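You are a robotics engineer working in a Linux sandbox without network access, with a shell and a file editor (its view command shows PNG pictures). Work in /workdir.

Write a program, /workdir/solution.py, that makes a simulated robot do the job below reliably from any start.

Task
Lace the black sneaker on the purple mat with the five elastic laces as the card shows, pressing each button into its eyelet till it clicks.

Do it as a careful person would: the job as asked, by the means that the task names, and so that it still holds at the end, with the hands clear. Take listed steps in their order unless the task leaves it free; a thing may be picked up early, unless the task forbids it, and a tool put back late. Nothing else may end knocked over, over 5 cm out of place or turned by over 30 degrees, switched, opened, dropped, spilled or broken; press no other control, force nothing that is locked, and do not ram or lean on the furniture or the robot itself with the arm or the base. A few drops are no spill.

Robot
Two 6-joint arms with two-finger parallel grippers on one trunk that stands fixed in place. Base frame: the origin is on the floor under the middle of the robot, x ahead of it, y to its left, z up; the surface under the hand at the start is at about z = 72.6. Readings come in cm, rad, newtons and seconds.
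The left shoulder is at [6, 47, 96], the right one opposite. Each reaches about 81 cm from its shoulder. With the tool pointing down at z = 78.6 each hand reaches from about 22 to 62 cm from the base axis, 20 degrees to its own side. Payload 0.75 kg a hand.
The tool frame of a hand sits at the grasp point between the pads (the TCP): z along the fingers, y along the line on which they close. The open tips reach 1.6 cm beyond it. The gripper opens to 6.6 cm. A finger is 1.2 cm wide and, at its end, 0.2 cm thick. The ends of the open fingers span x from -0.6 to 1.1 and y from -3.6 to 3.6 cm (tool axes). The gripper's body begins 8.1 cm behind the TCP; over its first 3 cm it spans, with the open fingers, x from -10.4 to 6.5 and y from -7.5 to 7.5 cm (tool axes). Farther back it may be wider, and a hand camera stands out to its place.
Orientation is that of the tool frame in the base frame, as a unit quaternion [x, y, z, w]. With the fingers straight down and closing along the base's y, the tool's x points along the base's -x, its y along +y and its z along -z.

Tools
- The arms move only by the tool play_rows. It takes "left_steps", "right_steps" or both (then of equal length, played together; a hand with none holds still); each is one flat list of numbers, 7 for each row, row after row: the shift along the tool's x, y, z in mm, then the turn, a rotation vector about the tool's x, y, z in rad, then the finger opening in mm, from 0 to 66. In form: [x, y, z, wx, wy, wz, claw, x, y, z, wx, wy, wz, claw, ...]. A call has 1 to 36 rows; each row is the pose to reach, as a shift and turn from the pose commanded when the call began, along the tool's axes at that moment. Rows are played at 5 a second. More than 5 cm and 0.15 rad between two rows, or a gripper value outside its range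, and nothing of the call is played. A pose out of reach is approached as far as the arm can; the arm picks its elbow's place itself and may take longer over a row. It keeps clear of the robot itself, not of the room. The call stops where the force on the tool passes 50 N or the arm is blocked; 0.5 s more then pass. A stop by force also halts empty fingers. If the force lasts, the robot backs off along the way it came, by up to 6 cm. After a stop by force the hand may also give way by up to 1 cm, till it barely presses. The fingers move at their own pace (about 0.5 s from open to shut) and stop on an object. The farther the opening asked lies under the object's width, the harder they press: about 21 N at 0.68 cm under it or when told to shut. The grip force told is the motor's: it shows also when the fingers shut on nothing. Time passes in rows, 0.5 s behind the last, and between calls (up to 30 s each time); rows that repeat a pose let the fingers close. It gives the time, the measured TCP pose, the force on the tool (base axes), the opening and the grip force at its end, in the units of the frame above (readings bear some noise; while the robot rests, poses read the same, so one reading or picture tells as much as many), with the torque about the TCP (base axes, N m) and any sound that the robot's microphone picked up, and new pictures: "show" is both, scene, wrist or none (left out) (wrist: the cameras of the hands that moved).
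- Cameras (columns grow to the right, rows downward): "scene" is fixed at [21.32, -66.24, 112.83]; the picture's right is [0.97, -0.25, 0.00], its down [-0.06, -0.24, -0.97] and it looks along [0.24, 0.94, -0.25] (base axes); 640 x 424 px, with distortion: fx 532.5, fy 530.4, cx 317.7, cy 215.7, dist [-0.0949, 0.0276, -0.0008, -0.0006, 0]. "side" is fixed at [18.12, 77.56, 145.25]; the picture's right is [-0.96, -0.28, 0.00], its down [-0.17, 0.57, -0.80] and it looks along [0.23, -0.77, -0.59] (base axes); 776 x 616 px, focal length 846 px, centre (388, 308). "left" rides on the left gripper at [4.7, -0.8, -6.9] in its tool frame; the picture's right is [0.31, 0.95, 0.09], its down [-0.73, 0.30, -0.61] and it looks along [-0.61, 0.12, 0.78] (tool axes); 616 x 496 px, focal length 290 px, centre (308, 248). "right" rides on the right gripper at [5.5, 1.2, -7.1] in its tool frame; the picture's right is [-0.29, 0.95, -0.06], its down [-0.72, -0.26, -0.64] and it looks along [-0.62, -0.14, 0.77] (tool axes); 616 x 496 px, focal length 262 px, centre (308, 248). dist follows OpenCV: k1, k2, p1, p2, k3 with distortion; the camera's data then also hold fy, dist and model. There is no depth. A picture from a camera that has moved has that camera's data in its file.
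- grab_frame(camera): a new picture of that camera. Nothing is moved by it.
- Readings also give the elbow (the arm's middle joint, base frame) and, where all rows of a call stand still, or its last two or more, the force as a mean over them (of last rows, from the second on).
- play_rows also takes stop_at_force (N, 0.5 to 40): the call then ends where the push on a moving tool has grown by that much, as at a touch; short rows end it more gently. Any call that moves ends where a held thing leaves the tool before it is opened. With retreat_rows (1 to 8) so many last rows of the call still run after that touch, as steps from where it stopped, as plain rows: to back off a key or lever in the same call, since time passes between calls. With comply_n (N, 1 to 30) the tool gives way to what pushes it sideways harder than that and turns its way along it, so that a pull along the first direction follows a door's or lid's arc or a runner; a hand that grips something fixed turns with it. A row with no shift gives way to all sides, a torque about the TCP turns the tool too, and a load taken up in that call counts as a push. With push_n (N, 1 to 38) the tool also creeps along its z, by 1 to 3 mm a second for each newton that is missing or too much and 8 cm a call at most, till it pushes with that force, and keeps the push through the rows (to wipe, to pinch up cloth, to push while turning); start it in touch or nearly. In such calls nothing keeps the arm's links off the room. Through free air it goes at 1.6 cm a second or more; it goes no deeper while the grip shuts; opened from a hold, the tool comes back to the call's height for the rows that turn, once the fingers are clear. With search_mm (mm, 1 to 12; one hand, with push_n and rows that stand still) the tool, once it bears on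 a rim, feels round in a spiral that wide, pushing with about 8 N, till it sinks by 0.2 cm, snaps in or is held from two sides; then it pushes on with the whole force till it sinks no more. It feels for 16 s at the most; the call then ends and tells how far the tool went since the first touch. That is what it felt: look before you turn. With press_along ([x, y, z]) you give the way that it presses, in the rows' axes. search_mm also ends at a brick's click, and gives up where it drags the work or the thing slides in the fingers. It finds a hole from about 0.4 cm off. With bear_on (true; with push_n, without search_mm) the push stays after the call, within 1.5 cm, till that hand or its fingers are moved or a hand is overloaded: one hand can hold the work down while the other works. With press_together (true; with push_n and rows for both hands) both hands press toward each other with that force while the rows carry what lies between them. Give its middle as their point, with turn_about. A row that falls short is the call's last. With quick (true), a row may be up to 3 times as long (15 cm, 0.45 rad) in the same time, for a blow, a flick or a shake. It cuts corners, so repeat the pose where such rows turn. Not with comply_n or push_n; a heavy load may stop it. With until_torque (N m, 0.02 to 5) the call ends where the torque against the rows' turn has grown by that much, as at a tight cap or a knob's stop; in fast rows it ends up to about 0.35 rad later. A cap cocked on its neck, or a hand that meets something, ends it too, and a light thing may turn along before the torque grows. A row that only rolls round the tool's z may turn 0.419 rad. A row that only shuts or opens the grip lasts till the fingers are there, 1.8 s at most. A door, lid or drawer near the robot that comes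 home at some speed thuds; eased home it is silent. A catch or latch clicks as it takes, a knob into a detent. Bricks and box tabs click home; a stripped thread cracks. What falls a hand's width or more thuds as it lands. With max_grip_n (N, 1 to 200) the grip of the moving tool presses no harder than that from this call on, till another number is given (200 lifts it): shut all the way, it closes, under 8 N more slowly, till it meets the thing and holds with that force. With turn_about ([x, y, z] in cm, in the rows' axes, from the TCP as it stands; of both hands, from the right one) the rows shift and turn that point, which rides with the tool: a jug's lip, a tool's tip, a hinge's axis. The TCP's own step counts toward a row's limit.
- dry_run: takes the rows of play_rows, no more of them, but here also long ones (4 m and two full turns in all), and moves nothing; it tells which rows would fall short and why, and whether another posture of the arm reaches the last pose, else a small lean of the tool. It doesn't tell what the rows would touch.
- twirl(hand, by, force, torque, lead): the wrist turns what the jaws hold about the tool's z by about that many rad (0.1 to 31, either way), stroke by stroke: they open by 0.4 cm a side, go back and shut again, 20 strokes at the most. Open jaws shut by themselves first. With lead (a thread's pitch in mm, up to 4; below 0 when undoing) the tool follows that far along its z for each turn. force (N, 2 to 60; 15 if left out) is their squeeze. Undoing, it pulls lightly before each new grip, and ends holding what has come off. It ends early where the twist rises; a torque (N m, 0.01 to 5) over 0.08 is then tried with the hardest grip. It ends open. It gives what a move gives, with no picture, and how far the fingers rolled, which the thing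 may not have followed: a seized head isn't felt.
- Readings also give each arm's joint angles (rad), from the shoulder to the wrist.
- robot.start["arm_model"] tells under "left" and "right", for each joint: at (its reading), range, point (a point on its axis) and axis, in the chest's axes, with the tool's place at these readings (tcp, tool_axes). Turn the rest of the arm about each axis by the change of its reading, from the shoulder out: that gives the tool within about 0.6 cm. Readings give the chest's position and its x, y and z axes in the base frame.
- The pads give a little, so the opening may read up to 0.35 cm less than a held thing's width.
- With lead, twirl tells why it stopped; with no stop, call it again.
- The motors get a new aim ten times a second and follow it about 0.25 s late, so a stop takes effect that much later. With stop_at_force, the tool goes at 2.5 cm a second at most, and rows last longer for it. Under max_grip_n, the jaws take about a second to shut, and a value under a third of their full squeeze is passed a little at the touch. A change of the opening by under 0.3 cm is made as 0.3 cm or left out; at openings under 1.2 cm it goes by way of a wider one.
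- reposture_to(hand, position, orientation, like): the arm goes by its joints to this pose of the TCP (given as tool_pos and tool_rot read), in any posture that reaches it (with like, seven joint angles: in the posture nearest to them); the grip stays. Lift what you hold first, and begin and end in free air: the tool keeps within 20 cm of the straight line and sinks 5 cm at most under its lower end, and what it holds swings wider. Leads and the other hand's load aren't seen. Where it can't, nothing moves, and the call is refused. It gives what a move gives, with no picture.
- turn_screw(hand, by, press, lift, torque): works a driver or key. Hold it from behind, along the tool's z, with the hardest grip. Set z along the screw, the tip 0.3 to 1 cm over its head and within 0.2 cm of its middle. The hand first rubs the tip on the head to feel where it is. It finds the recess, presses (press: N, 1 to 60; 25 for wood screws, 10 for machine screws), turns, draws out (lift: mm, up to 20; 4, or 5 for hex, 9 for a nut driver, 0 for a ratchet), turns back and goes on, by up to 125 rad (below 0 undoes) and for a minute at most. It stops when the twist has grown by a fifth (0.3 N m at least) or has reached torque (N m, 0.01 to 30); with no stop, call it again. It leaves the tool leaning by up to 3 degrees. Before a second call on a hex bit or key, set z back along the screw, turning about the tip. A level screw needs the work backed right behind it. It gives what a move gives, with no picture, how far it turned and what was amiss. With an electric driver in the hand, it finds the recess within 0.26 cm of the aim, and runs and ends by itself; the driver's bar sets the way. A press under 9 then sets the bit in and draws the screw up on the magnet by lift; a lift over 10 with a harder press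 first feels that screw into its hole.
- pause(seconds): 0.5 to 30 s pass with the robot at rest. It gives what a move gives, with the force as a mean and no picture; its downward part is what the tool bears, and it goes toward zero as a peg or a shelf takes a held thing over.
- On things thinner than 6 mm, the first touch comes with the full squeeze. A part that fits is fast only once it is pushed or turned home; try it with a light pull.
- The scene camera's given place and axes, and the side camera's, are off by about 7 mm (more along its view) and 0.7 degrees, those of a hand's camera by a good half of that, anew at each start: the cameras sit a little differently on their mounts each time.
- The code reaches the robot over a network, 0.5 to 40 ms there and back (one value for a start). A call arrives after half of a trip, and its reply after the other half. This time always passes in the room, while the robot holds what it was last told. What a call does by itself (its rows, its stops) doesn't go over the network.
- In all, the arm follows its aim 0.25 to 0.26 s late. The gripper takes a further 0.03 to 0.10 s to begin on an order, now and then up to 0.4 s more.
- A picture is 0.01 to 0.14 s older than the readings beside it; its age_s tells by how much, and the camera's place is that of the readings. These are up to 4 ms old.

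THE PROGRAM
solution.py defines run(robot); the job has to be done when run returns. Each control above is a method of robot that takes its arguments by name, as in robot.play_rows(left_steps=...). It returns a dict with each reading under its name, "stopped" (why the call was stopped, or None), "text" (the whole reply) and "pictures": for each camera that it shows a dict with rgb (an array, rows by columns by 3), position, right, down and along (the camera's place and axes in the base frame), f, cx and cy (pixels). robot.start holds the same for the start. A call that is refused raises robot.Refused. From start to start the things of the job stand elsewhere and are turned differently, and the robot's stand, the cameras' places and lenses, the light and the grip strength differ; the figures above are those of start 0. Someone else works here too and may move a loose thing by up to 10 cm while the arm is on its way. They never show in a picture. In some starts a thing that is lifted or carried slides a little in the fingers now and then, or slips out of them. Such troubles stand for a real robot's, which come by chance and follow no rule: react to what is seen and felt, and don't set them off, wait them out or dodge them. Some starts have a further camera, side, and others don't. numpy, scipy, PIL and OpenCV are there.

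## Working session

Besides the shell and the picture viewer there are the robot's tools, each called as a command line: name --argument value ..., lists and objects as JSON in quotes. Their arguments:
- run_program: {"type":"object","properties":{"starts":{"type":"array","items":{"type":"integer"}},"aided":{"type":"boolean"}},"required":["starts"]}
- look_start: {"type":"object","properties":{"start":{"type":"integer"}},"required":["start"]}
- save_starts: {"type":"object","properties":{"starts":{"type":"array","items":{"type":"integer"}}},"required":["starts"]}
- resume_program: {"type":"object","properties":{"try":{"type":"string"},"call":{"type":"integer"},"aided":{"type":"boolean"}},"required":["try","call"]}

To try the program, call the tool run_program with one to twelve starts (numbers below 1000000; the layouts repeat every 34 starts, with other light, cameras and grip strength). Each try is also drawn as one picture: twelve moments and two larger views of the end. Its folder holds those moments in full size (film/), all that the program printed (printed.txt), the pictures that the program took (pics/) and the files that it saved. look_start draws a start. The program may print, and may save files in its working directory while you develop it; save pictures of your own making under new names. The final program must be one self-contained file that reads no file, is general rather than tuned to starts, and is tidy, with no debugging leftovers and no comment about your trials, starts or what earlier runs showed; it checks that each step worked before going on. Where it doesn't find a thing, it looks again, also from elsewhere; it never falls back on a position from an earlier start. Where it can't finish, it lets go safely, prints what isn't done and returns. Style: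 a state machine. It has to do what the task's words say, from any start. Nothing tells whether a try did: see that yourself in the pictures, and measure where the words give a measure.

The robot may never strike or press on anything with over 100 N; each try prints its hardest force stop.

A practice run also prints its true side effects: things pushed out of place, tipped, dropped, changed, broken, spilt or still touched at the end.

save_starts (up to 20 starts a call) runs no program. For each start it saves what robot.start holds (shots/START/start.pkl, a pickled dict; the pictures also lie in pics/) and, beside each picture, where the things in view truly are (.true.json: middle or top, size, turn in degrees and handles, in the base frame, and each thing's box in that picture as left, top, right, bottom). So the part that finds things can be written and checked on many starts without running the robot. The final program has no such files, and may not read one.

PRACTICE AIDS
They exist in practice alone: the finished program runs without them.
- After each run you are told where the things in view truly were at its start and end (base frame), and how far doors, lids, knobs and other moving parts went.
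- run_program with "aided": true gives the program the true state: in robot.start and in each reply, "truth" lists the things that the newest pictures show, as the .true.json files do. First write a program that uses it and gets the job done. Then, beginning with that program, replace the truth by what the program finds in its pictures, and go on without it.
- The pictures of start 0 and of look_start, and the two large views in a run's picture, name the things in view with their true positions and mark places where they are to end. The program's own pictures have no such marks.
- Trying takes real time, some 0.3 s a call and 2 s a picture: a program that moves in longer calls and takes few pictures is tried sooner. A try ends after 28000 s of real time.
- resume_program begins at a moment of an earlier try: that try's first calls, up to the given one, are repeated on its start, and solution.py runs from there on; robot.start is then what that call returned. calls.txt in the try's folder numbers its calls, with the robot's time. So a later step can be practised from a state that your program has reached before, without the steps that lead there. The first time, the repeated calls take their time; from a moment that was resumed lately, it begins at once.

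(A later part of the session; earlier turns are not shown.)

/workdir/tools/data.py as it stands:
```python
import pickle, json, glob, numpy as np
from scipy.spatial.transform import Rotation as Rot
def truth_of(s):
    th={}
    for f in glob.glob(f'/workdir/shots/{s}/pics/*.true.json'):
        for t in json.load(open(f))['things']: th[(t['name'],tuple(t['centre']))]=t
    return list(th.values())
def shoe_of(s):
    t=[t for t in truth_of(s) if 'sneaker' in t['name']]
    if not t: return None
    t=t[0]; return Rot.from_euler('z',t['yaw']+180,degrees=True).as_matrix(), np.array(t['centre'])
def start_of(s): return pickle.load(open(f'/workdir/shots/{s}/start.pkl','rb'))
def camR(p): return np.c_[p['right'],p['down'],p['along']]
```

```bash
cd /workdir; cat src/50_postures.py src/60_job.py
```

```text
# ---------------------------------------------------------------- choosing postures

def grip_frame(lean):
    """Where a button is to sit in the tool frame when its stud leans by this angle toward the camera."""
    axes = about_y(lean)
    return frame(axes, np.array([TIP_X, 0, TIP_Z]) - (HEAD_HALF - 0.17 - 0.5 * np.sin(lean)) * axes[:, 2])


def lifted(button, height):
    return button @ frame(None, [0, 0, -height])


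def strain(q):
    """How near a posture is to a stretched arm, a straight wrist or the end of a joint."""
    near = [(0.85 - q[2]) / 0.1, (0.55 - q[4]) / 0.15, (abs(q[3]) - 2.6) / 0.3, *(0.12 - np.minimum(q - JOINT_LOW, JOINT_HIGH - q)) / 0.06]
    return np.sum(np.maximum(near, 0) ** 2)


def best_posture(hand, choices):
    """Among (cost, tool pose, label), the one with the least cost and strain, as (total, joints, label)."""
    found = [(cost + strain(q), q, label) for cost, pose, label in choices for q in hand.chain.postures(pose) if q[4] > 0]
    if not found:
        raise Setback(f'the {hand.name} hand cannot reach the place')
    return min(found, key=lambda f: f[0])


def leaned(pose, most):
    """Choices of tool poses that lean by up to so much about the fingertips."""
    nip = frame(None, NIP)
    ticks = np.linspace(-most, most, 5)
    return [((a * a + b * b) / 0.1 ** 2, pose @ nip @ frame(spin([a, b, 0])) @ inverse(nip), None) for a in ticks for b in ticks]


def posture_near(hand, pose, most=0.3):
    return best_posture(hand, leaned(pose, most))[1]


def pointing(place, azimuth, tilt, camera_side):
    return frame(axes_along(heading(azimuth, tilt), camera_side), place) @ frame(None, -NIP)


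def stance(hand, place, inward, tilt, camera_side=(-1, 0.3, -0.5)):
    """The posture with the fingertips at place, pointing inward by so much from ahead; y counts toward the hand's own side."""
    mirror = np.array([1, hand.side, 1])
    return posture_near(hand, pointing(mirror * place, -hand.side * inward, tilt, mirror * camera_side))


def finger_room(tool, points, gap):
    """The free space between these points and the fingers."""
    x, y, z = carry(inverse(tool), points).T
    back = TIP_Z - z
    return np.max([-back, x - 0.91 - 0.2 * back, (-0.08 - 0.36 * back - x) / 1.06, (abs(y) - gap / 2 - 0.16 - 0.44 * back) / 1.09], axis=0).min()


def shoe_room(tool, shoe):
    """The free space between a hand's body and the shoe, the table, or what stands behind the heel."""
    x, y, z = carry(inverse(shoe) @ tool, BALLS[2:, :3]).T
    off_shoe = np.hypot(np.maximum(abs(y) - 3.5, 0), np.maximum(z - np.minimum(5, 3.8 + 0.3 * x), 0))
    return (np.min([off_shoe, z + 1.5, 16 - x], axis=0) - BALLS[2:, 3]).min()


def lack(room, wanted, scale):
    return (max(wanted - room, 0) / scale) ** 2


def seat_for(hand, held, shoe, k, laced):
    """How a hand best puts its button into eyelet k: the cost, and the button's pose in the shoe's frame."""
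    heads = np.vstack([carry(shoe @ seat(n), HEAD[::2]) for n in laced]) if laced else None
    choices = []
    for yaw, tilt in itertools.product(np.arange(-0.6, 1.21, 0.15), (0, 0.06, 0.12, 0.18, -0.08)):
        pose = seat(k) @ frame(about_z(hand.side * yaw) @ about_y(-tilt), STUD_END) @ frame(None, -STUD_END)
        tool = shoe @ pose @ inverse(held)
        cost = (yaw / 0.7) ** 2 + (tilt / 0.07) ** 2 + (lack(finger_room(tool, heads, 1.5), 0.45, 0.12) if laced else 0)
        choices.append((cost, shoe @ lifted(pose, 1.0) @ inverse(held), pose))
    cost, _, pose = best_posture(hand, choices)
    return cost, pose


def waiting_pose(hand, k, colour, partner, button):
    """Where a hand waits beside eyelet k, clear of the partner's tool that holds the other button; all in the shoe's frame."""
    choices = []
    for out, ahead, up in itertools.product((-0.4, 0.4, 1.2), (-1.2, 0, 1.2), (2.6, 3.4)):
        place = EYELETS[k] + [ahead, hand.side * out, up + 0.3 * ahead]
        stretch = lack(SPAN[colour] - np.linalg.norm(place - button[:3, 3]), 0, 0.9) + (3.4 - up) / 2
        for inward, tilt, roll in itertools.product(np.arange(1.2, 2.3, 0.25), (0.6, 0.8, 1.0, 1.2), (-0.5, 0, 0.5)):
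            tool = pointing(place, -hand.side * inward, tilt, [-1, 0, roll])
            cost = (stretch + lack(room_between(tool, partner), 2.5, 0.5) + lack(shoe_room(tool, np.eye(4)), 1.5, 0.5)
                    + tilt ** 2 + roll ** 2)
            choices.append((cost, hand.shoe @ tool, tool))
    return best_posture(hand, sorted(choices, key=lambda c: c[0])[:300])[2]


# ---------------------------------------------------------------- the job

# The card's pattern as (colour, left eyelet, right eyelet), from the heel down, so that the free eyelets stay in sight.
LACING = [('blue', 4, 8), ('blue', 3, 9), ('orange', 2, 6), ('orange', 1, 7), ('white', 0, 5)]

MEETING = np.array([39.0, 0.0, 113.0])
CATCH_LEAN = 0.38
WIDE = 6.6


class Job:
    """The state machine. Each state is a method that returns the next one."""

    def __init__(self, robot):
        self.rig = Rig(robot)
        self.left, self.right = self.rig.hands
        self.block, self.colours, self.taken = None, None, []
        self.laced = {}
        self.colour, self.eyelet = None, {}

    def run(self):
        state = self.survey
        while state:
            note('STATE', state.__name__)
            state = state()

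    # -- states

    def survey(self):
        rig, left, right = self.rig, self.left, self.right
        views = {hand: [hand.view] for hand in rig.hands}
        rig.swing_both({left: stance(left, [40, 20, 99], 1.57, 0.2, [0, 1, 0]), right: stance(right, [41, 16, 98], 1.57, 0.1, [0, 1, 0])}, look=True)
        overview = {hand: hand.view for hand in rig.hands}
        for hand in rig.hands:
            views[hand].append(hand.view)
            for place in ([36, 30, 98], [38, 48, 92], [42, 34, 88], None):
                hand.camera_fix, support = find_camera_fix(views[hand])
                note('camera', hand.name, carry(inverse(hand.camera_fix), NIP) - NIP, support)
                if support > 0.8 or place is None:
                    break
                rig.swing(hand, stance(hand, place, 0.5, 0.1), look=True)
                views[hand].append(hand.view)
            overview[hand].place(overview[hand].tool, hand.camera_fix)
        pose, score, self.colours = search_block(overview[left], np.array([43, 10, 74.6]), 22, [list(SPAN)] * 5, np.arange(-1.5, 1.55, 0.1))
        fit = fit_block([overview[left]], pose, self.colours, [], [1, 1, 1.5, 0.06, 0.06, 0.1], 0.6)
        self.block = level(fit.pose)
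        note('block', score, self.colours, fit.pose[:3, 3], fit.support)
        fit = find_shoe(overview[right], frame(None, [43, -6, 78]), {}, 14, 0.7)
        left.shoe = right.shoe = level(fit.pose)
        note('shoe', fit.pose[:3, 3], fit.seen)
        self.park(right)
        return self.choose

    def choose(self):
        for colour, a, b in LACING:
            if a not in self.laced or b not in self.laced:
                self.colour, self.eyelet = colour, {self.left: a, self.right: b}
                return self.pick
        return self.finish

    def pick(self):
        rig, hand, colour = self.rig, self.left, self.colour
        slot = next(k for k, c in enumerate(self.colours) if c == colour and k not in self.taken)
        button, grip = self.plan_pick(slot)

        def tool(height):
            return self.block @ lifted(button, height) @ inverse(grip)

        hand.opening = WIDE
        rig.swing(hand, posture_near(hand, tool(8)), look=True)
        self.find_block()
        hand.opening = 2.6
        rig.go(hand, tool(3), look=True)
        for height in (1.3, 0.4, 0, 0, 0):
            self.track_block()
            note('pick', height, carry(inverse(tool(0)) @ hand.pose, NIP) - NIP, hand.q)
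            if miss(hand, tool(0)) < 0.12:
                break
            rig.nudge(hand, tool(height), look=True)
        rig.grip(hand, 0.0, look=True)
        self.track_block()
        hand.held = squared(inverse(hand.pose) @ self.block @ button)
        note('picked', hand.gap, hand.held[:3, 3] - grip[:3, 3], np.degrees(spin_of(hand.held[:3, :3])))
        self.track_held(hand, 0.1)
        across, up = -2 * button[1, 3] * self.block[:3, 1], self.block[:3, 2]
        rig.go(hand, *[shifted(hand.pose, a * across + b * up) for a, b in ((0, 1.3), (0.3, 2.8), (0.8, 4.2), (0.8, 7))], pace=1.0)
        self.taken.append(slot)
        return self.hand_over

    def hand_over(self):
        rig = self.rig
        giver = self.left if self.left.holds() else self.right
        taker, grip = rig.other(giver), grip_frame(CATCH_LEAN)
        drop = 0.92 * SPAN[self.colour] * UP
        place = carry(giver.pose, NIP)
        rig.swing(giver, stance(giver, [min(place[0], 45), giver.side * place[1] + 3, max(place[2], 95)], 1.0, 0.6))
        rig.swing(giver, stance(giver, MEETING + drop, 1.1, 0.9, -UP))
        button = frame(axes_along(UP, [0.17, taker.side, 0]), carry(giver.pose, NIP) - drop)

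        def tool(distance):
            return button @ inverse(shifted(grip, distance * np.array([0.3, 0, 0.95])))

        taker.opening = WIDE
        rig.swing(taker, posture_near(taker, tool(5), 0.1), look=True)
        taker.opening, reach = 2.4, 2.5
        for distance in (2.0, 0.7, 0, 0, 0, None):
            fit = fit_hanging(taker.view, self.colour, button, reach)
            note('hang', fit.pose[:3, 3] - button[:3, 3], carry(inverse(taker.pose), fit.pose[:3, 3]) - grip[:3, 3], fit.support, fit.counts)
            button, reach = frame(button[:3, :3], fit.pose[:3, 3]), 0.5
            if distance is None or miss(taker, tool(0)) < 0.13:
                break
            rig.nudge(taker, tool(distance), look=True)
        rig.grip(taker, 0.0, look=True)
        taker.held = squared(inverse(taker.pose) @ button)
        note('caught', taker.gap, taker.held[:3, 3] - grip[:3, 3], np.degrees(spin_of(taker.held[:3, :3])))
        self.track_held(taker, 0.4)
        rig.swing_both({giver: stance(giver, [38, 1.3, 112], 1.1, 0.7), taker: stance(taker, [39, 1.7, 109.3], 2.0, 1.5)})
        rig.swing_both({hand: stance(hand, [37, 2.2, 103], 1.35, 0.7) for hand in rig.hands}, look=True)
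        for hand in rig.hands:
            self.track_held(hand, 0.4)
        return self.carry

    def carry(self):
        rig, left, right = self.rig, self.left, self.right
        for height in (6.5 - 0.5 * EYELETS[self.eyelet[left], 2], 2.2):
            self.seat = seat_for(left, left.held, left.shoe, self.eyelet[left], self.laced)[1]
            wait = waiting_pose(right, self.eyelet[right], self.colour, self.seat @ inverse(left.held), self.seat)
            rig.swing_both({left: posture_near(left, shifted(left.shoe @ lifted(self.seat, 2.2) @ inverse(left.held), (height - 2.2) * UP), 0.3 if height > 3 else 0.05),
                            right: posture_near(right, shifted(right.shoe @ wait, (height - 2.2) * UP), 0.05)}, look=True)
            note('carry', left.q, right.q, room_between(left.pose, right.pose))
            for hand in rig.hands:
                if height > 3:
                    self.find_shoe(hand)
                else:
                    self.track_shoe(hand, 0.4)
        self.hand = left
        return self.press

    def press(self):
        rig, hand = self.rig, self.hand
        k = self.eyelet[hand]

        def tool(height):
            return hand.shoe @ lifted(self.seat, height) @ inverse(hand.held)

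        def look(tag):
            self.track_held(hand, 0.3)
            self.track_shoe(hand, 0.25)
            tip = carry(inverse(hand.shoe @ seat(k)) @ hand.pose @ hand.held, STUD_END) - STUD_END
            note(tag, k, 'tip', tip, 'F', hand.force, truth_near(hand))
            return tip

        clicks = rig.clicks
        for attempt in range(3):
            self.track_held(hand, 0.4)
            for height in (1.4, 1.0, 0.95, 0.9):
                rig.nudge(hand, tool(height), carry(hand.held, STUD_END), look=True)
                tip = look(f'aim{height}')
                if height < 1.2 and np.hypot(*tip[:2]) < 0.12:
                    break
            rig.nudge(hand, tool(0.4), carry(hand.held, STUD_END), look=True, free=False)
            tip = look('enter')
            axis, point = (hand.shoe @ seat(k))[:3, 2], carry(hand.held, STUD_END)
            for force in (4, 8, 12, 16, 20):
                goal = hand.q + hand.step(0.3 * axis, point)
                rig.move({hand: [goal]}, look=True, free=False, flex=hand.flex(force * unit(axis - UP), point))
                tip = look(f'push{force}')
                if rig.clicks > clicks:
                    break
            if rig.clicks > clicks:
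                note('CLICK', k, attempt, force)
                break
            rig.nudge(hand, tool(1.8), carry(hand.held, STUD_END), look=True, free=False)
            look('back')
        else:
            raise Setback('no click')
        self.laced[k] = self.colour
        rig.move({hand: [hand.q]}, free=False)
        rig.grip(hand, 2.0)
        hand.held = None
        rig.go(hand, shifted(hand.pose, -2.5 * axis), pace=1.0, look=True)
        self.track_shoe(hand, 0.4)
        rig.go(hand, hand.pose @ frame(None, [0, 0, -6]))
        self.park(hand)
        other = rig.other(hand)
        if other.holds():
            self.hand = other
            return self.turn_in
        return self.choose

    def turn_in(self):
        rig, hand = self.rig, self.hand
        self.seat = seat_for(hand, hand.held, hand.shoe, self.eyelet[hand], self.laced)[1]
        rig.swing(hand, posture_near(hand, hand.shoe @ lifted(self.seat, 2.6) @ inverse(hand.held), 0.05), look=True)
        note('turned', hand.q)
        self.find_shoe(hand, 2)
        return self.press

    def finish(self):
        for hand in self.rig.hands:
            self.park(hand)

    # -- helpers

    def park(self, hand):
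        self.rig.swing(hand, stance(hand, [35, 24, 100], 0.8, 0.4))

    def plan_pick(self, slot):
        """The button's pose in the block's frame, turned as the hand best takes it, and its pose in the fingers."""
        hand, choices = self.left, []
        for lean in (0.38, 0.5, 0.62):
            grip = grip_frame(lean)
            try:
                later = seat_for(hand, grip, hand.shoe, self.eyelet[hand], self.laced)[0]
            except Setback:
                later = 100
            for yaw in np.arange(0, 2 * np.pi, 0.2):
                button = stand(slot, self.colour, 1) @ frame(about_z(yaw))
                tool = self.block @ lifted(button, 1.5) @ inverse(grip)
                away = angle_between((self.block @ button)[:2, 0], (hand.chain.shoulder - tool[:3, 3])[:2])
                choices.append((later + ((lean - 0.38) / 0.15) ** 2 + away ** 2 + (self.block @ button)[0, 0], tool, (button, grip)))
        return best_posture(hand, choices)[2]

    def find_block(self):
        view = self.left.view
        slots = [[None if k in self.taken else c] for k, c in enumerate(self.colours)]
        pose, score, _ = search_block(view, self.block[:3, 3], 5, slots, azimuth_of(self.block) + np.arange(-0.2, 0.21, 0.1))
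        fits = [fit_block([view], guess, self.colours, self.taken, [1, 1, 1.5, 0.06, 0.06, 0.1], 0.6) for guess in (pose, self.block)]
        fit = max(fits, key=lambda f: f.support.sum())
        note('find block', score, fit.pose[:3, 3] - self.block[:3, 3], np.degrees(spin_of(fit.pose[:3, :3])), fit.support)
        self.block = fit.pose

    def track_block(self):
        fit = fit_block([self.left.view], self.block, self.colours, self.taken, [0.3, 0.3, 0.3, 0.015, 0.015, 0.02], 0.25)
        note('  block', fit.pose[:3, 3] - self.block[:3, 3], fit.support)
        self.block = fit.pose

    def screen(self, hand):
        """Tell the hand's picture what hides the shoe: its own button and the other hand."""
        other = self.rig.other(hand)
        middles = carry(inverse(hand.pose) @ other.pose, BALLS[:, :3])
        hand.view.screens = list(zip(middles, 0.8 * BALLS[:, 3]))
        if hand.held is not None:
            hand.view.screens += [(carry(hand.held, [0, 0, z]), radius) for z, radius in ((0, 0.82), (1.1, 0.27))]
        return hand.view

    def find_shoe(self, hand, reach=4):
        fit = find_shoe(self.screen(hand), hand.shoe, self.laced, reach, 0.2)
        note('find shoe', hand.name, offset(hand.shoe, fit.pose), fit.seen, fit.missed)
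        hand.shoe = fit.pose

    def track_shoe(self, hand, loose):
        fit = fit_shoe([self.screen(hand)], hand.shoe, self.laced, [loose] * 3 + [0.02] * 3, loose)
        note('  shoe', hand.name, offset(hand.shoe @ seat(self.eyelet[hand]), fit.pose @ seat(self.eyelet[hand])), fit.seen, fit.missed)
        hand.shoe = fit.pose

    def track_held(self, hand, slide):
        fit = fit_held(hand.view, self.colour, hand.held, slide)
        note('  held', hand.name, hand.gap, fit.pose[:3, 3], np.degrees(spin_of(fit.pose[:3, :3]))[1], carry(fit.pose, STUD_END), fit.support)
        if fit.support[0] > 0.5:
            hand.held = fit.pose


def miss(hand, tool):
    return np.linalg.norm(carry(tool, NIP) - carry(hand.pose, NIP))


def azimuth_of(pose):
    return np.arctan2(pose[1, 0], pose[0, 0])


def level(pose):
    return frame(about_z(azimuth_of(pose)), pose[:3, 3])


def squared(held):
    """The pose that a button takes when the pads shut on it."""
    return frame(about_y(np.arctan2(held[0, 2], held[2, 2])), held[:3, 3] * [1, 0, 1])


def run(robot):
    Job(robot).run()
```

```bash
cd /workdir; cat tools/dbg.py; echo ------; cat tools/lib.py; echo ------; cat tools/show.py; echo -----; cat tools/v.py; echo ----; cat tools/t_plan.py | head -60; ls runs/016_start9 runs/016_start2; ls -la .git 2>/dev/null | head -3
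```

```text
# ---- debugging aids (not part of the final program)
import pickle as _pickle, traceback as _traceback
def _slim(rep):
    rep = dict(rep)
    rep['pictures'] = {k: {**p, 'rgb': cv2.imencode('.jpg', np.ascontiguousarray(p['rgb'][..., ::-1]), [cv2.IMWRITE_JPEG_QUALITY, 93, cv2.IMWRITE_JPEG_SAMPLING_FACTOR, cv2.IMWRITE_JPEG_SAMPLING_FACTOR_444])[1]} for k, p in (rep.get('pictures') or {}).items()}
    return rep
class Spy:
    def __init__(self, robot):
        self._r = robot; self.start = robot.start; self.Refused = robot.Refused; self.log = [('start', {}, _slim(robot.start))]
        self.f = open('debug.txt', 'w'); self.truth = robot.start.get('truth'); self.time = robot.start.get('time_s')
    def __getattr__(self, name):
        def call(**kw):
            rep = getattr(self._r, name)(**kw)
            self.log.append((name, kw, _slim(rep)))
            if isinstance(rep, dict) and rep.get('truth'): self.truth = rep['truth']
            if isinstance(rep, dict) and 'time_s' in rep: self.time = rep['time_s']
            return rep
        return call
    def note(self, *a):
        with np.printoptions(precision=2, suppress=True, linewidth=200):
            print(f'[{len(self.log)-1} t={self.time}]', *[round(x, 3) if isinstance(x, float) else x for x in a], file=self.f, flush=True)
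    def save(self):
        _pickle.dump(self.log, open('log.pkl', 'wb'))
def truth_near(hand):
    B = [t for t in (SPY.truth or []) if 'button' in t['name']]
    if not B: return ''
    t = min(B, key=lambda t: np.linalg.norm(np.array(t['centre']) - carry(hand.pose, NIP)))
    return t['centre'], t['tilt']
experiment = run
def run(robot):
    global note, SPY
    SPY = spy = Spy(robot); note = spy.note
    try:
        experiment(spy)
    except Exception:
        note(_traceback.format_exc()); print(_traceback.format_exc()[-600:])
    finally:
        spy.save()
------
import sys,time; sys.path.insert(0,'/workdir/tools')
from data import *
exec(''.join(open(f).read() for f in sorted(glob.glob('/workdir/src/[1-9]*.py'))))
np.set_printoptions(precision=3,suppress=True,linewidth=170)
note=lambda *a:None
------
exec(open('/workdir/tools/lib.py').read())
from plot import grid
def load(run): return pickle.load(open(f'/workdir/runs/{run}/log.pkl','rb'))
def pic(log,i,h):
    p=dict(log[i][2]['pictures'][h])
    if p['rgb'].ndim<3: p['rgb']=np.ascontiguousarray(cv2.imdecode(p['rgb'],1)[...,::-1])
    return p
def view_at(log,i,h,fix=None):
    H=Hand(h,log[0][2])
    for j in range(i+1): H.read(log[j][2])
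    if fix is not None: H.camera_fix=fix
    H.view=View(pic(log,i,h),H); return H
def camfix(log,h,idx=(0,1,2)): return find_camera_fix([view_at(log,i,h).view for i in idx])[0]
def crop(view,centre,r,k,bodies=(),label='',gain=1.0):
    c=np.round(centre).astype(int)
    M=np.array([[k,0,(r-c[0]+0.5)*k-0.5],[0,k,(r-c[1]+0.5)*k-0.5]],float)
    im=cv2.warpAffine(np.clip(view.rgb*float(gain),0,255).astype(np.uint8),M,(2*r*k,2*r*k),flags=cv2.INTER_CUBIC)
    for pts,col in bodies:
        uv=view.project(pts)*k+M[:,2]
        cv2.polylines(im,[np.round(cv2.convexHull(uv.astype(np.float32))*16).astype(np.int32)],True,col,1,cv2.LINE_AA,4)
    cv2.putText(im,label,(4,14),0,0.5,(255,255,0)); return im
def trace(log,h):
    """per call: (i, q, q_cmd, tau, pose, cmd)"""
    H=Hand(h,log[0][2]); cmd=H.pose; out=[]
    for i,(name,kw,rep) in enumerate(log):
        if not i: continue
        if h+'_steps' in kw and name=='play_rows':
            r=np.array(kw[h+'_steps'][-7:]); cmd=cmd@frame(spin(r[3:6]),r[:3]/10)
        if name=='reposture_to' and kw['hand']==h: cmd=frame(Rotation.from_quat(kw['orientation']).as_matrix(),kw['position'])
        if h+'_tool_pos' not in rep: continue
        H.read(rep); P=H.chain.postures(cmd)
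        qc=min(P,key=lambda q:abs(q-H.q).sum()) if P else H.q*np.nan; J=H.chain.jacobian(H.q)
        out.append((i,H.q,qc,J[:3].T@H.force/100+J[3:].T@np.array(rep[h+'_wrist_torque']),H.pose,cmd))
    return out
-----
"""v.py run r k cols hand:i ... : crops round the fingertips"""
exec(open('/workdir/tools/show.py').read())
log=load(sys.argv[1]); r,k,cols=map(int,sys.argv[2:5]); ims=[]
for a in sys.argv[5:]:
    h={'l':'left','r':'right','s':'scene','d':'side'}[a[0]]; i=int(a[1:])
    while h not in log[i][2]['pictures']: i-=1
    if a[0] in 'sd' or r==0:
        im=pic(log,i,h)['rgb']
        if r: im=cv2.resize(im,None,fx=2*r*k/im.shape[1],fy=2*r*k/im.shape[1],interpolation=cv2.INTER_AREA)
        cv2.putText(im,a,(4,14),0,0.5,(255,255,0)); ims.append(im); continue
    H=view_at(log,i,h); v=H.view
    ims.append(crop(v,v.project(carry(H.pose,[0.4,0,2.0])),r,k,label=a[0]+str(i),gain=1.2))
grid(ims,cols,'/workdir/view/a.png')
----
exec(open('/workdir/tools/show.py').read())
for s in (2,1,4,9,29,0):
    st=start_of(s); L,R=Hand('left',st),Hand('right',st); S=frame(*shoe_of(s)); L.shoe=R.shoe=S; laced={}
    print(s,S[:3,3],np.degrees(azimuth_of(S)))
    for c,a,b in LACING:
        t=time.time(); res=[]
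        for lean in (0.38,0.5,0.62):
            try: cost,p=seat_for(L,grip_frame(lean),S,a,laced); res.append((cost+((lean-0.38)/0.15)**2,lean,p))
            except Setback: pass
        cost,lean,p=min(res,key=lambda r:r[0]); TL=p@inverse(grip_frame(lean))
        w=waiting_pose(R,b,c,TL,p); laced[a]=c
        c2,p2=seat_for(R,grip_frame(0.38),S,b,laced); TR=p2@inverse(grip_frame(0.38))
        fr=finger_room(TR,np.vstack([carry(seat(n),HEAD) for n in laced]),1.0); laced[b]=c
        with np.printoptions(precision=1): print(' ',lean,round(cost,1),np.degrees(spin_of((inverse(seat(a))@p)[:3,:3]))[1:],posture_near(L,S@TL,0.01)[2:],'wait',posture_near(R,S@w,0.01)[2:],np.array([room_between(w,TL),shoe_room(w,np.eye(4)),np.linalg.norm(carry(w,NIP)-p[:3,3])]),'R',round(c2,1),np.degrees(spin_of((inverse(seat(b))@p2)[:3,:3]))[1:],posture_near(R,S@TR,0.01)[2:],round(fr,2),round(time.time()-t,1))
runs/016_start2:
calls.txt
debug.txt
film
film.png
log.pkl
pics
printed.txt
solution.py

runs/016_start9:
calls.txt
debug.txt
film
film.png
log.pkl
pics
printed.txt
solution.py
```

View /workdir/start0/pics/000_side.png

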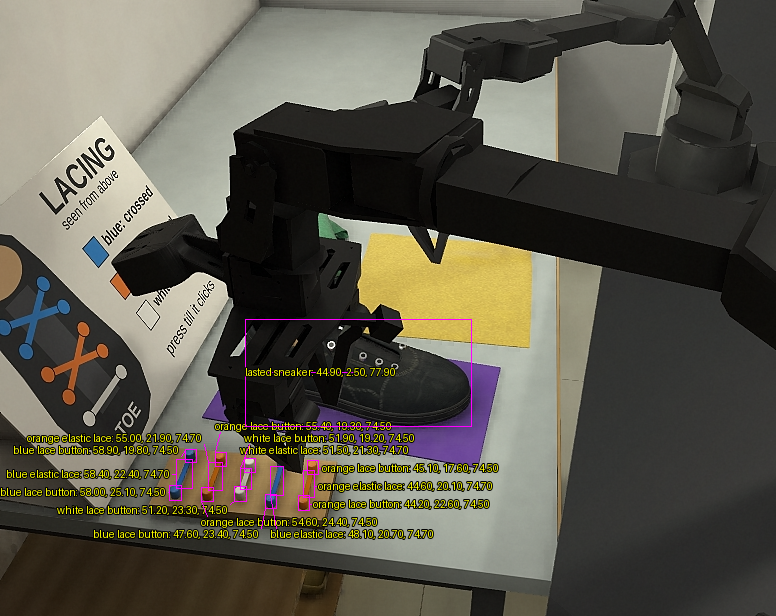

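View /workdir/start0/pics/000_right.png

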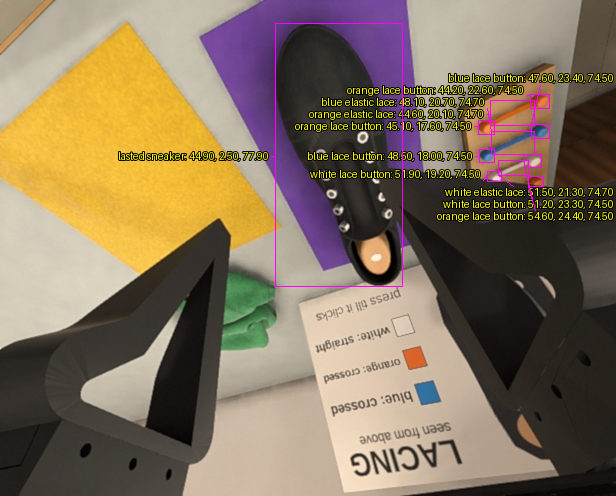

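```bash
cd /workdir; mkdir -p old/v016; cp src/* old/v016/; grep -v "^\[[0-9]* t=[0-9.]*\]   " runs/016_start9/debug.txt | cut -c1-200 | head -75
```

```text
[0 t=0.0] STATE survey
[1 t=4.1] camera left [-0.53 -0.03  0.63] 0.766
[2 t=7.1] camera left [-0.55 -0.04  0.69] 0.738
[3 t=9.9] camera left [-0.55 -0.03  0.68] 1.0
[3 t=9.9] camera right [ 0.25  0.07 -0.76] 1.0
[3 t=9.9] block 0.784 ['orange', 'blue', 'white', 'orange', 'blue'] [40.7  12.81 74.54] [0.92 0.92 0.54 0.83 0.54 0.92 0.92 0.92 0.69 0.67]
[3 t=9.9] shoe [41.59 -3.51 77.88] [0, 1, 2, 3, 5, 6, 7, 8, 9]
[4 t=15.3] STATE choose
[4 t=15.3] STATE pick
[5 t=19.4] find block 0.581 [ 0.91  1.96 -0.74] [-0.15  1.73 14.59] [0.87 0.9  0.84 0.88 0.59 0.62 0.95 0.95 0.82 0.94]
[6 t=21.1] pick 1.3 [-0.88 -0.07 -3.01] [-0.88  0.48  1.94  0.53  0.53 -1.3 ]
[7 t=22.7] pick 0.4 [-0.38 -0.02 -1.24] [-0.87  0.53  1.94  0.56  0.48 -1.33]
[8 t=23.9] pick 0 [-0.17 -0.04 -0.37] [-0.87  0.55  1.94  0.59  0.47 -1.35]
[9 t=24.9] pick 0 [-0.04  0.18  0.07] [-0.87  0.56  1.94  0.62  0.46 -1.38]
[10 t=25.9] pick 0 [-0.02  0.29 -0.04] [-0.87  0.56  1.94  0.62  0.47 -1.37]
[12 t=28.5] picked 0.99 [-0.15  0.   -0.04] [ 0.   20.29  0.  ]
[13 t=31.7] STATE hand_over
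[16 t=44.5] hang [ 1.14 -1.8   0.1 ] [3.26 0.93 3.72] [1.] [55]
[17 t=46.4] hang [0.13 0.18 0.21] [0.25 0.4  1.59] [0.98] [52]
[18 t=47.6] hang [-0.05  0.06  0.03] [ 0.34 -0.07  0.82] [0.96] [56]
[19 t=48.7] hang [-0.03  0.1   0.03] [-0.13  0.02  0.09] [1.] [58]
[20 t=49.7] hang [ 0.01 -0.   -0.02] [-0.08 -0.08  0.04] [1.] [59]
[21 t=51.3] caught 0.97 [-0.12 -0.    0.06] [ 0.   20.96  0.  ]
[23 t=60.5] STATE carry
[24 t=64.9] carry [-0.95  0.57  1.48  0.34  0.55 -1.83] [0.68 0.54 1.51 0.64 0.76 0.26] 4.221
[24 t=64.9] find shoe left [ 1.5   0.61 -1.   -0.01  0.05  0.02] [0, 1, 2, 3, 4, 5, 6, 7, 8, 9] []
[24 t=64.9] find shoe right [ 1.45 -0.56 -0.03  0.01 -0.   -0.02] [1, 2, 3, 5, 6, 7, 8, 9] [4]
[25 t=66.9] carry [-0.9   0.67  1.4   0.21  0.56 -1.73] [0.66 0.58 1.52 0.7  0.71 0.18] 5.008
[25 t=66.9] STATE press
[26 t=68.2] aim1.4 4 tip [-0.06 -0.02 -1.39] F [-4.8  4.2  4.1] ([44.5, -0.5, 83.0], 33)
[27 t=69.2] aim1.0 4 tip [-0.09  0.01 -1.01] F [-3.8  4.6  3.1] ([44.6, -0.7, 82.6], 34)
[28 t=70.5] enter 4 tip [-0.07 -0.15 -0.58] F [-11.5  15.    6.3] ([44.7, -1.0, 82.3], 34)
[29 t=71.5] push4 4 tip [-0.15  0.04 -0.26] F [-13.3  21.3   7.1] ([44.8, -1.1, 82.0], 34)
[30 t=72.5] push8 4 tip [-0.17  0.07  0.01] F [-14.3  20.6  13.5] ([44.8, -1.2, 81.7], 34)
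[30 t=72.5] CLICK 4 0 8
[35 t=81.4] STATE turn_in
[36 t=87.6] turned [ 0.67  0.49  2.04  2.33  0.52 -2.18]
[36 t=87.6] find shoe right [ 0.61 -0.35  0.06  0.06 -0.02 -0.  ] [6, 7, 8, 9] []
[36 t=87.6] STATE press
[37 t=89.2] aim1.4 8 tip [ 0.3   0.17 -1.3 ] F [-5.8 -3.2  4.6] ([42.3, -7.1, 82.3], 39)
[38 t=90.2] aim1.0 8 tip [-0.01  0.04 -1.1 ] F [-6.  -2.6  5.3] ([42.7, -7.1, 82.0], 39)
[39 t=91.4] enter 8 tip [-0.16  0.07 -0.48] F [-6.8 -7.7  8.3] ([42.8, -6.7, 81.6], 39)
[40 t=92.4] push4 8 tip [-0.08 -0.01 -0.51] F [-11.5 -12.1  12.2] ([42.8, -6.6, 81.4], 39)
[41 t=93.4] push8 8 tip [-0.15  0.02 -0.35] F [ -9.6 -11.2  14.5] ([42.8, -6.5, 81.3], 38)
[42 t=94.4] push12 8 tip [ 0.   -0.24 -0.05] F [-7.5 -9.3 17.1] ([42.8, -6.4, 81.1], 38)
[42 t=94.4] CLICK 8 0 12
[47 t=106.9] STATE choose
[47 t=106.9] STATE pick
[48 t=109.7] find block 0.346 [-0.52 -1.3   0.08] [-2.04  1.72 13.1 ] [0.   0.   0.   0.   0.   0.   0.83 0.87 0.89 0.9 ]
[49 t=111.2] pick 1.3 [-1.1  -0.24 -2.71] [-0.67  0.62  1.68  0.33  0.55 -0.88]
[50 t=112.6] pick 0.4 [-0.12 -0.15 -1.14] [-0.67  0.66  1.67  0.34  0.53 -0.9 ]
[51 t=114.0] pick 0 [-0.44 -0.14 -0.53] [-0.66  0.68  1.66  0.36  0.52 -0.91]
[52 t=115.2] pick 0 [0.25 0.16 0.06] [-0.67  0.69  1.66  0.37  0.53 -0.93]
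[53 t=116.2] pick 0 [-0.27 -0.04 -0.1 ] [-0.67  0.69  1.65  0.38  0.53 -0.93]
[55 t=118.8] picked 0.99 [0.15 0.   0.1 ] [ 0.   21.76  0.  ]
[56 t=122.1] STATE hand_over
[59 t=134.8] hang [ 1.2  -1.86 -0.3 ] [3.18 0.84 3.34] [0.95] [57]
[60 t=136.8] hang [0.12 0.22 0.21] [0.04 0.19 1.98] [0.98] [50]
[61 t=138.1] hang [-0.06  0.04  0.03] [ 0.25 -0.27  0.64] [1.] [57]
[62 t=139.3] hang [-0.01  0.04 -0.01] [-0.01 -0.13  0.12] [1.] [59]
[63 t=140.2] hang [ 0.03 -0.01 -0.  ] [ 0.05 -0.16  0.1 ] [1.] [59]
[64 t=141.2] hang [-0.01  0.01  0.01] [-0.14 -0.06 -0.11] [1.] [60]
[65 t=142.7] caught 0.99 [-0.11 -0.   -0.11] [ 0.   21.02  0.  ]
[67 t=152.0] STATE carry
[68 t=156.1] carry [-0.97  0.61  1.41  0.39  0.64 -1.73] [0.61 0.55 1.52 0.79 0.79 0.06] 5.482
[68 t=156.1] find shoe left [-0.16  0.21 -0.24  0.01 -0.01  0.  ] [0, 1, 2, 3, 4, 5, 6, 7, 8, 9] []
[68 t=156.1] find shoe right [-0.27  0.38  0.07 -0.04 -0.02 -0.05] [1, 2, 3, 4, 6, 7, 8, 9] []
[69 t=158.1] carry [-0.98  0.64  1.45  0.46  0.59 -1.8 ] [0.65 0.57 1.57 0.76 0.68 0.1 ] 5.083
[69 t=158.1] STATE press
[70 t=159.4] aim1.4 3 tip [ 0.11  0.08 -1.36] F [-6.2 10.7  2.8] ([42.4, -0.7, 82.5], 26)
[71 t=160.4] aim1.0 3 tip [ 0.06 -0.02 -1.02] F [-7.4 10.7  2.9] ([42.5, -0.9, 82.2], 27)
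[72 t=161.6] enter 3 tip [ 0.06 -0.11 -0.61] F [-9.4 12.9  5.1] ([42.6, -1.2, 81.8], 28)
[73 t=162.6] push4 3 tip [-0.1  -0.01 -0.42] F [-7.6 11.5  9.6] ([42.8, -1.2, 81.7], 28)
[74 t=163.6] push8 3 tip [-0.14  0.02 -0.34] F [-9.2 13.5 14. ] ([42.8, -1.2, 81.6], 28)
[75 t=164.6] push12 3 tip [-0.24  0.07 -0.05] F [-5.9  8.  15.2] ([42.8, -1.3, 81.3], 29)
```

View /workdir/runs/016_start9/film.png

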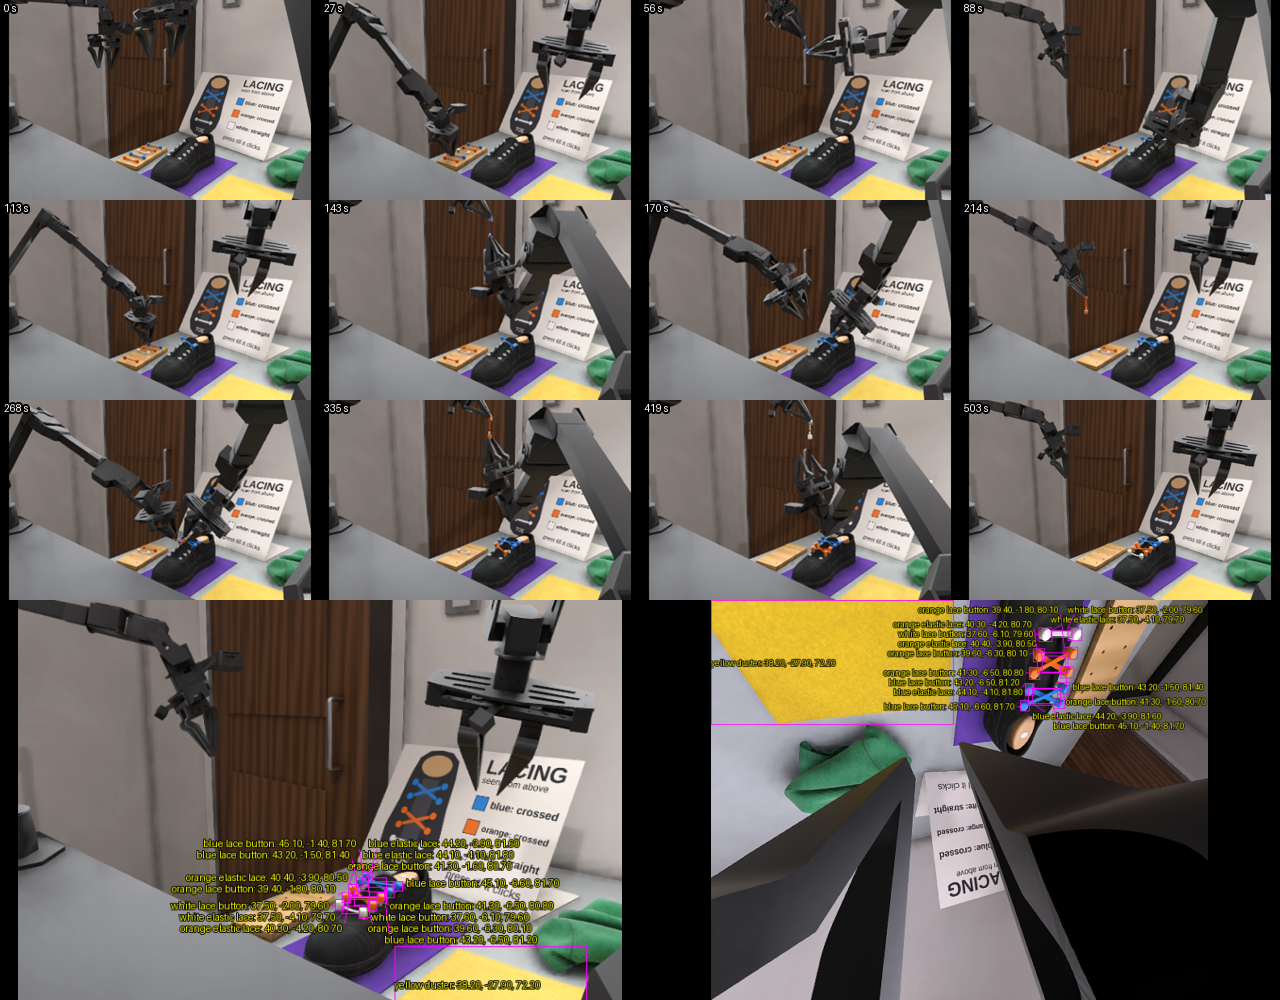

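```bash
cd /workdir; grep -v "^\[[0-9]* t=[0-9.]*\]   " runs/016_start2/debug.txt | cut -c1-200 | sed -n 1,45p; cat tools/plot.py | head -30
```

```text
[0 t=0.0] STATE survey
[1 t=4.1] camera left [ 0.24  0.28 -0.93] 0.803
[1 t=4.1] camera right [0.14 0.39 0.63] 1.0
[1 t=4.1] block 0.706 ['orange', 'blue', 'white', 'orange', 'blue'] [47.11  2.75 73.54] [0.86 0.85 0.64 0.75 0.62 0.67 0.85 0.92 0.69 0.75]
[1 t=4.1] shoe [ 42.08 -16.83  77.44] [0, 1, 2, 3, 4, 5, 6, 7, 8, 9]
[2 t=9.4] STATE choose
[2 t=9.4] STATE pick
[3 t=13.6] find block 0.571 [-0.7  -1.35  1.01] [  2.35  -2.86 -12.06] [0.   0.   0.79 0.67 0.53 0.57 0.86 0.9  0.58 0.6 ]
[4 t=15.1] pick 1.3 [-1.05  0.31 -2.59] [-0.92  0.74  1.44  0.36  0.64 -0.67]
[5 t=16.5] pick 0.4 [-0.28  0.11 -0.95] [-0.92  0.77  1.44  0.35  0.6  -0.67]
[6 t=17.7] pick 0 [-0.42 -0.13 -0.58] [-0.93  0.79  1.43  0.36  0.59 -0.68]
[7 t=18.9] pick 0 [0.14 0.07 0.02] [-0.93  0.8   1.43  0.36  0.59 -0.67]
[8 t=19.9] pick 0 [-0.16 -0.06 -0.19] [-0.93  0.79  1.43  0.36  0.59 -0.67]
[10 t=22.5] picked 0.95 [-0.05  0.    0.19] [ 0.   20.99  0.  ]
[11 t=25.7] STATE hand_over
[14 t=36.6] hang [-0.59  0.79 -0.97] [ 0.19 -0.59  3.82] [1.] [35]
[15 t=38.1] hang [ 0.09 -0.07 -0.1 ] [0.86 0.07 1.75] [0.98] [42]
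[16 t=39.4] hang [-0.06  0.1   0.15] [0.16 0.13 0.65] [0.98] [44]
[17 t=40.6] hang [-0.03  0.06  0.07] [-0.09  0.07  0.08] [0.98] [46]
[18 t=41.5] hang [ 0.    0.02 -0.01] [-0.04 -0.06 -0.07] [1.] [47]
[19 t=43.0] caught 0.95 [-0.16 -0.   -0.29] [ 0.   21.19  0.  ]
[21 t=52.0] STATE carry
[22 t=55.6] carry [-1.05  0.92  0.9   0.27  0.58 -1.32] [ 0.43  0.33  1.89  0.8   0.72 -0.05] 3.689
[22 t=55.6] find shoe left [ 1.02  0.68  0.91  0.05 -0.03  0.02] [2, 3, 8] [1, 4]
[22 t=55.6] find shoe right [-0.82  0.65 -0.13 -0.03  0.01  0.02] [1, 2, 3, 4, 5, 6, 7, 8, 9] []
[23 t=57.7] carry [-1.04  0.93  0.95  0.33  0.51 -1.2 ] [ 0.47  0.37  1.9   0.8   0.68 -0.05] 3.634
[23 t=57.7] STATE press
[24 t=59.0] aim1.4 4 tip [ 0.08 -0.1  -1.39] F [-10.3  13.5   3.5] ([45.3, -12.3, 83.8], 35)
[25 t=60.0] aim1.0 4 tip [ 0.04 -0.08 -1.09] F [-9.5 14.7  3.1] ([45.4, -12.5, 83.5], 35)
[26 t=61.1] enter 4 tip [ 0.06  0.02 -0.55] F [-9.6 15.   3.9] ([45.6, -12.8, 82.9], 36)
[27 t=62.1] push4 4 tip [0.48 0.52 0.14] F [-9.7 16.5  4. ] ([45.4, -12.9, 81.9], 35)
[28 t=63.1] push8 4 tip [0.54 0.59 0.11] F [-8.8 15.3 12.9] ([45.4, -12.9, 81.9], 35)
[29 t=64.1] push12 4 tip [0.3  0.98 0.36] F [-10.5  20.4  15.4] ([45.6, -12.7, 81.5], 35)
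[30 t=65.1] push16 4 tip [0.52 2.04 0.96] F [-5.8 11.6 14.8] ([45.5, -12.4, 80.3], 33)
[31 t=66.1] push20 4 tip [0.42 2.42 1.5 ] F [-4.9 12.4 20.5] ([45.6, -12.3, 80.0], 34)
[32 t=68.4] back 4 tip [ 0.18 -0.79 -2.2 ] F [  6.5 -15.5  -5.4] ([45.2, -12.5, 84.9], 36)
[33 t=69.6] aim1.4 4 tip [ 0.1  -0.23 -1.53] F [ 2.  -4.5  3.9] ([45.4, -12.4, 83.9], 36)
[34 t=70.7] aim1.0 4 tip [ 0.11  0.04 -1.06] F [ 0.2 -7.7  3.3] ([45.5, -12.6, 83.3], 37)
[35 t=71.9] enter 4 tip [-0.02 -0.07 -0.53] F [ 1.3 -3.9  4.4] ([45.7, -13.0, 82.9], 39)
[36 t=72.9] push4 4 tip [0.5  0.56 0.06] F [-10.7  16.9   5. ] ([45.5, -13.0, 81.9], 38)
[37 t=73.9] push8 4 tip [0.35 0.67 0.17] F [-9.2 15.8 12.4] ([45.6, -13.0, 81.8], 38)
[38 t=74.8] push12 4 tip [0.12 1.07 0.33] F [-9.9 18.5 14.3] ([45.8, -12.8, 81.5], 38)
[39 t=75.8] push16 4 tip [0.41 2.06 1.22] F [-6.7 12.5 13.9] ([45.7, -12.6, 80.3], 37)
[40 t=76.8] push20 4 tip [0.12 2.27 1.48] F [-7.7 14.1 22.4] ([45.7, -12.6, 80.2], 37)
[41 t=79.2] back 4 tip [ 0.24 -0.85 -2.31] F [  9.1 -17.9  -5.1] ([45.3, -12.6, 85.0], 38)
import numpy as np, cv2
COL=[(200,0,0),(0,130,0),(0,0,220),(200,120,0),(150,0,150),(0,150,150),(0,0,0)]
def panel(series,title='',w=600,h=300,line=True):
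    im=np.full((h,w,3),255,np.uint8)
    X=np.concatenate([np.asarray(s[0],float) for s in series]);Y=np.concatenate([np.asarray(s[1],float) for s in series])
    x0,x1,y0,y1=np.nanmin(X),np.nanmax(X)+1e-9,np.nanmin(Y),np.nanmax(Y)+1e-9
    f=lambda x,y:(int(50+(x-x0)/(x1-x0)*(w-60)),int(h-20-(y-y0)/(y1-y0)*(h-40)))
    for t in np.linspace(0,1,5):
        y=y0+t*(y1-y0);x=x0+t*(x1-x0)
        cv2.line(im,f(x0,y),f(x1,y),(225,225,225));cv2.putText(im,f'{y:.3g}',(0,f(x0,y)[1]),0,0.4,(0,0,0));cv2.putText(im,f'{x:.3g}',(f(x,y0)[0]-15,h-4),0,0.4,(0,0,0))
    for k,(x,y) in enumerate(series):
        P=[f(a,b) for a,b in zip(x,y) if np.isfinite(a+b)]
        for i,p in enumerate(P):
            cv2.circle(im,p,2,COL[k%7],-1)
            if i and line: cv2.line(im,P[i-1],p,COL[k%7])
    cv2.putText(im,title,(60,14),0,0.5,(0,0,0)); return im
def grid(ims,cols,out):
    h=max(i.shape[0] for i in ims);w=max(i.shape[1] for i in ims)
    M=np.zeros((h*((len(ims)+cols-1)//cols),w*cols,3),np.uint8)
    for i,im in enumerate(ims): M[i//cols*h:i//cols*h+im.shape[0],i%cols*w:i%cols*w+im.shape[1]]=im
    cv2.imwrite(out,M[...,::-1])
```

```bash
cd /workdir; python3 tools/v.py 016_start2 0 1 2 l21 r21 l22 r22; cp view/a.png view/b.png; python3 tools/v.py 016_start9 0 1 2 l23 r23 l27 r38
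```

```text
(no output)
```

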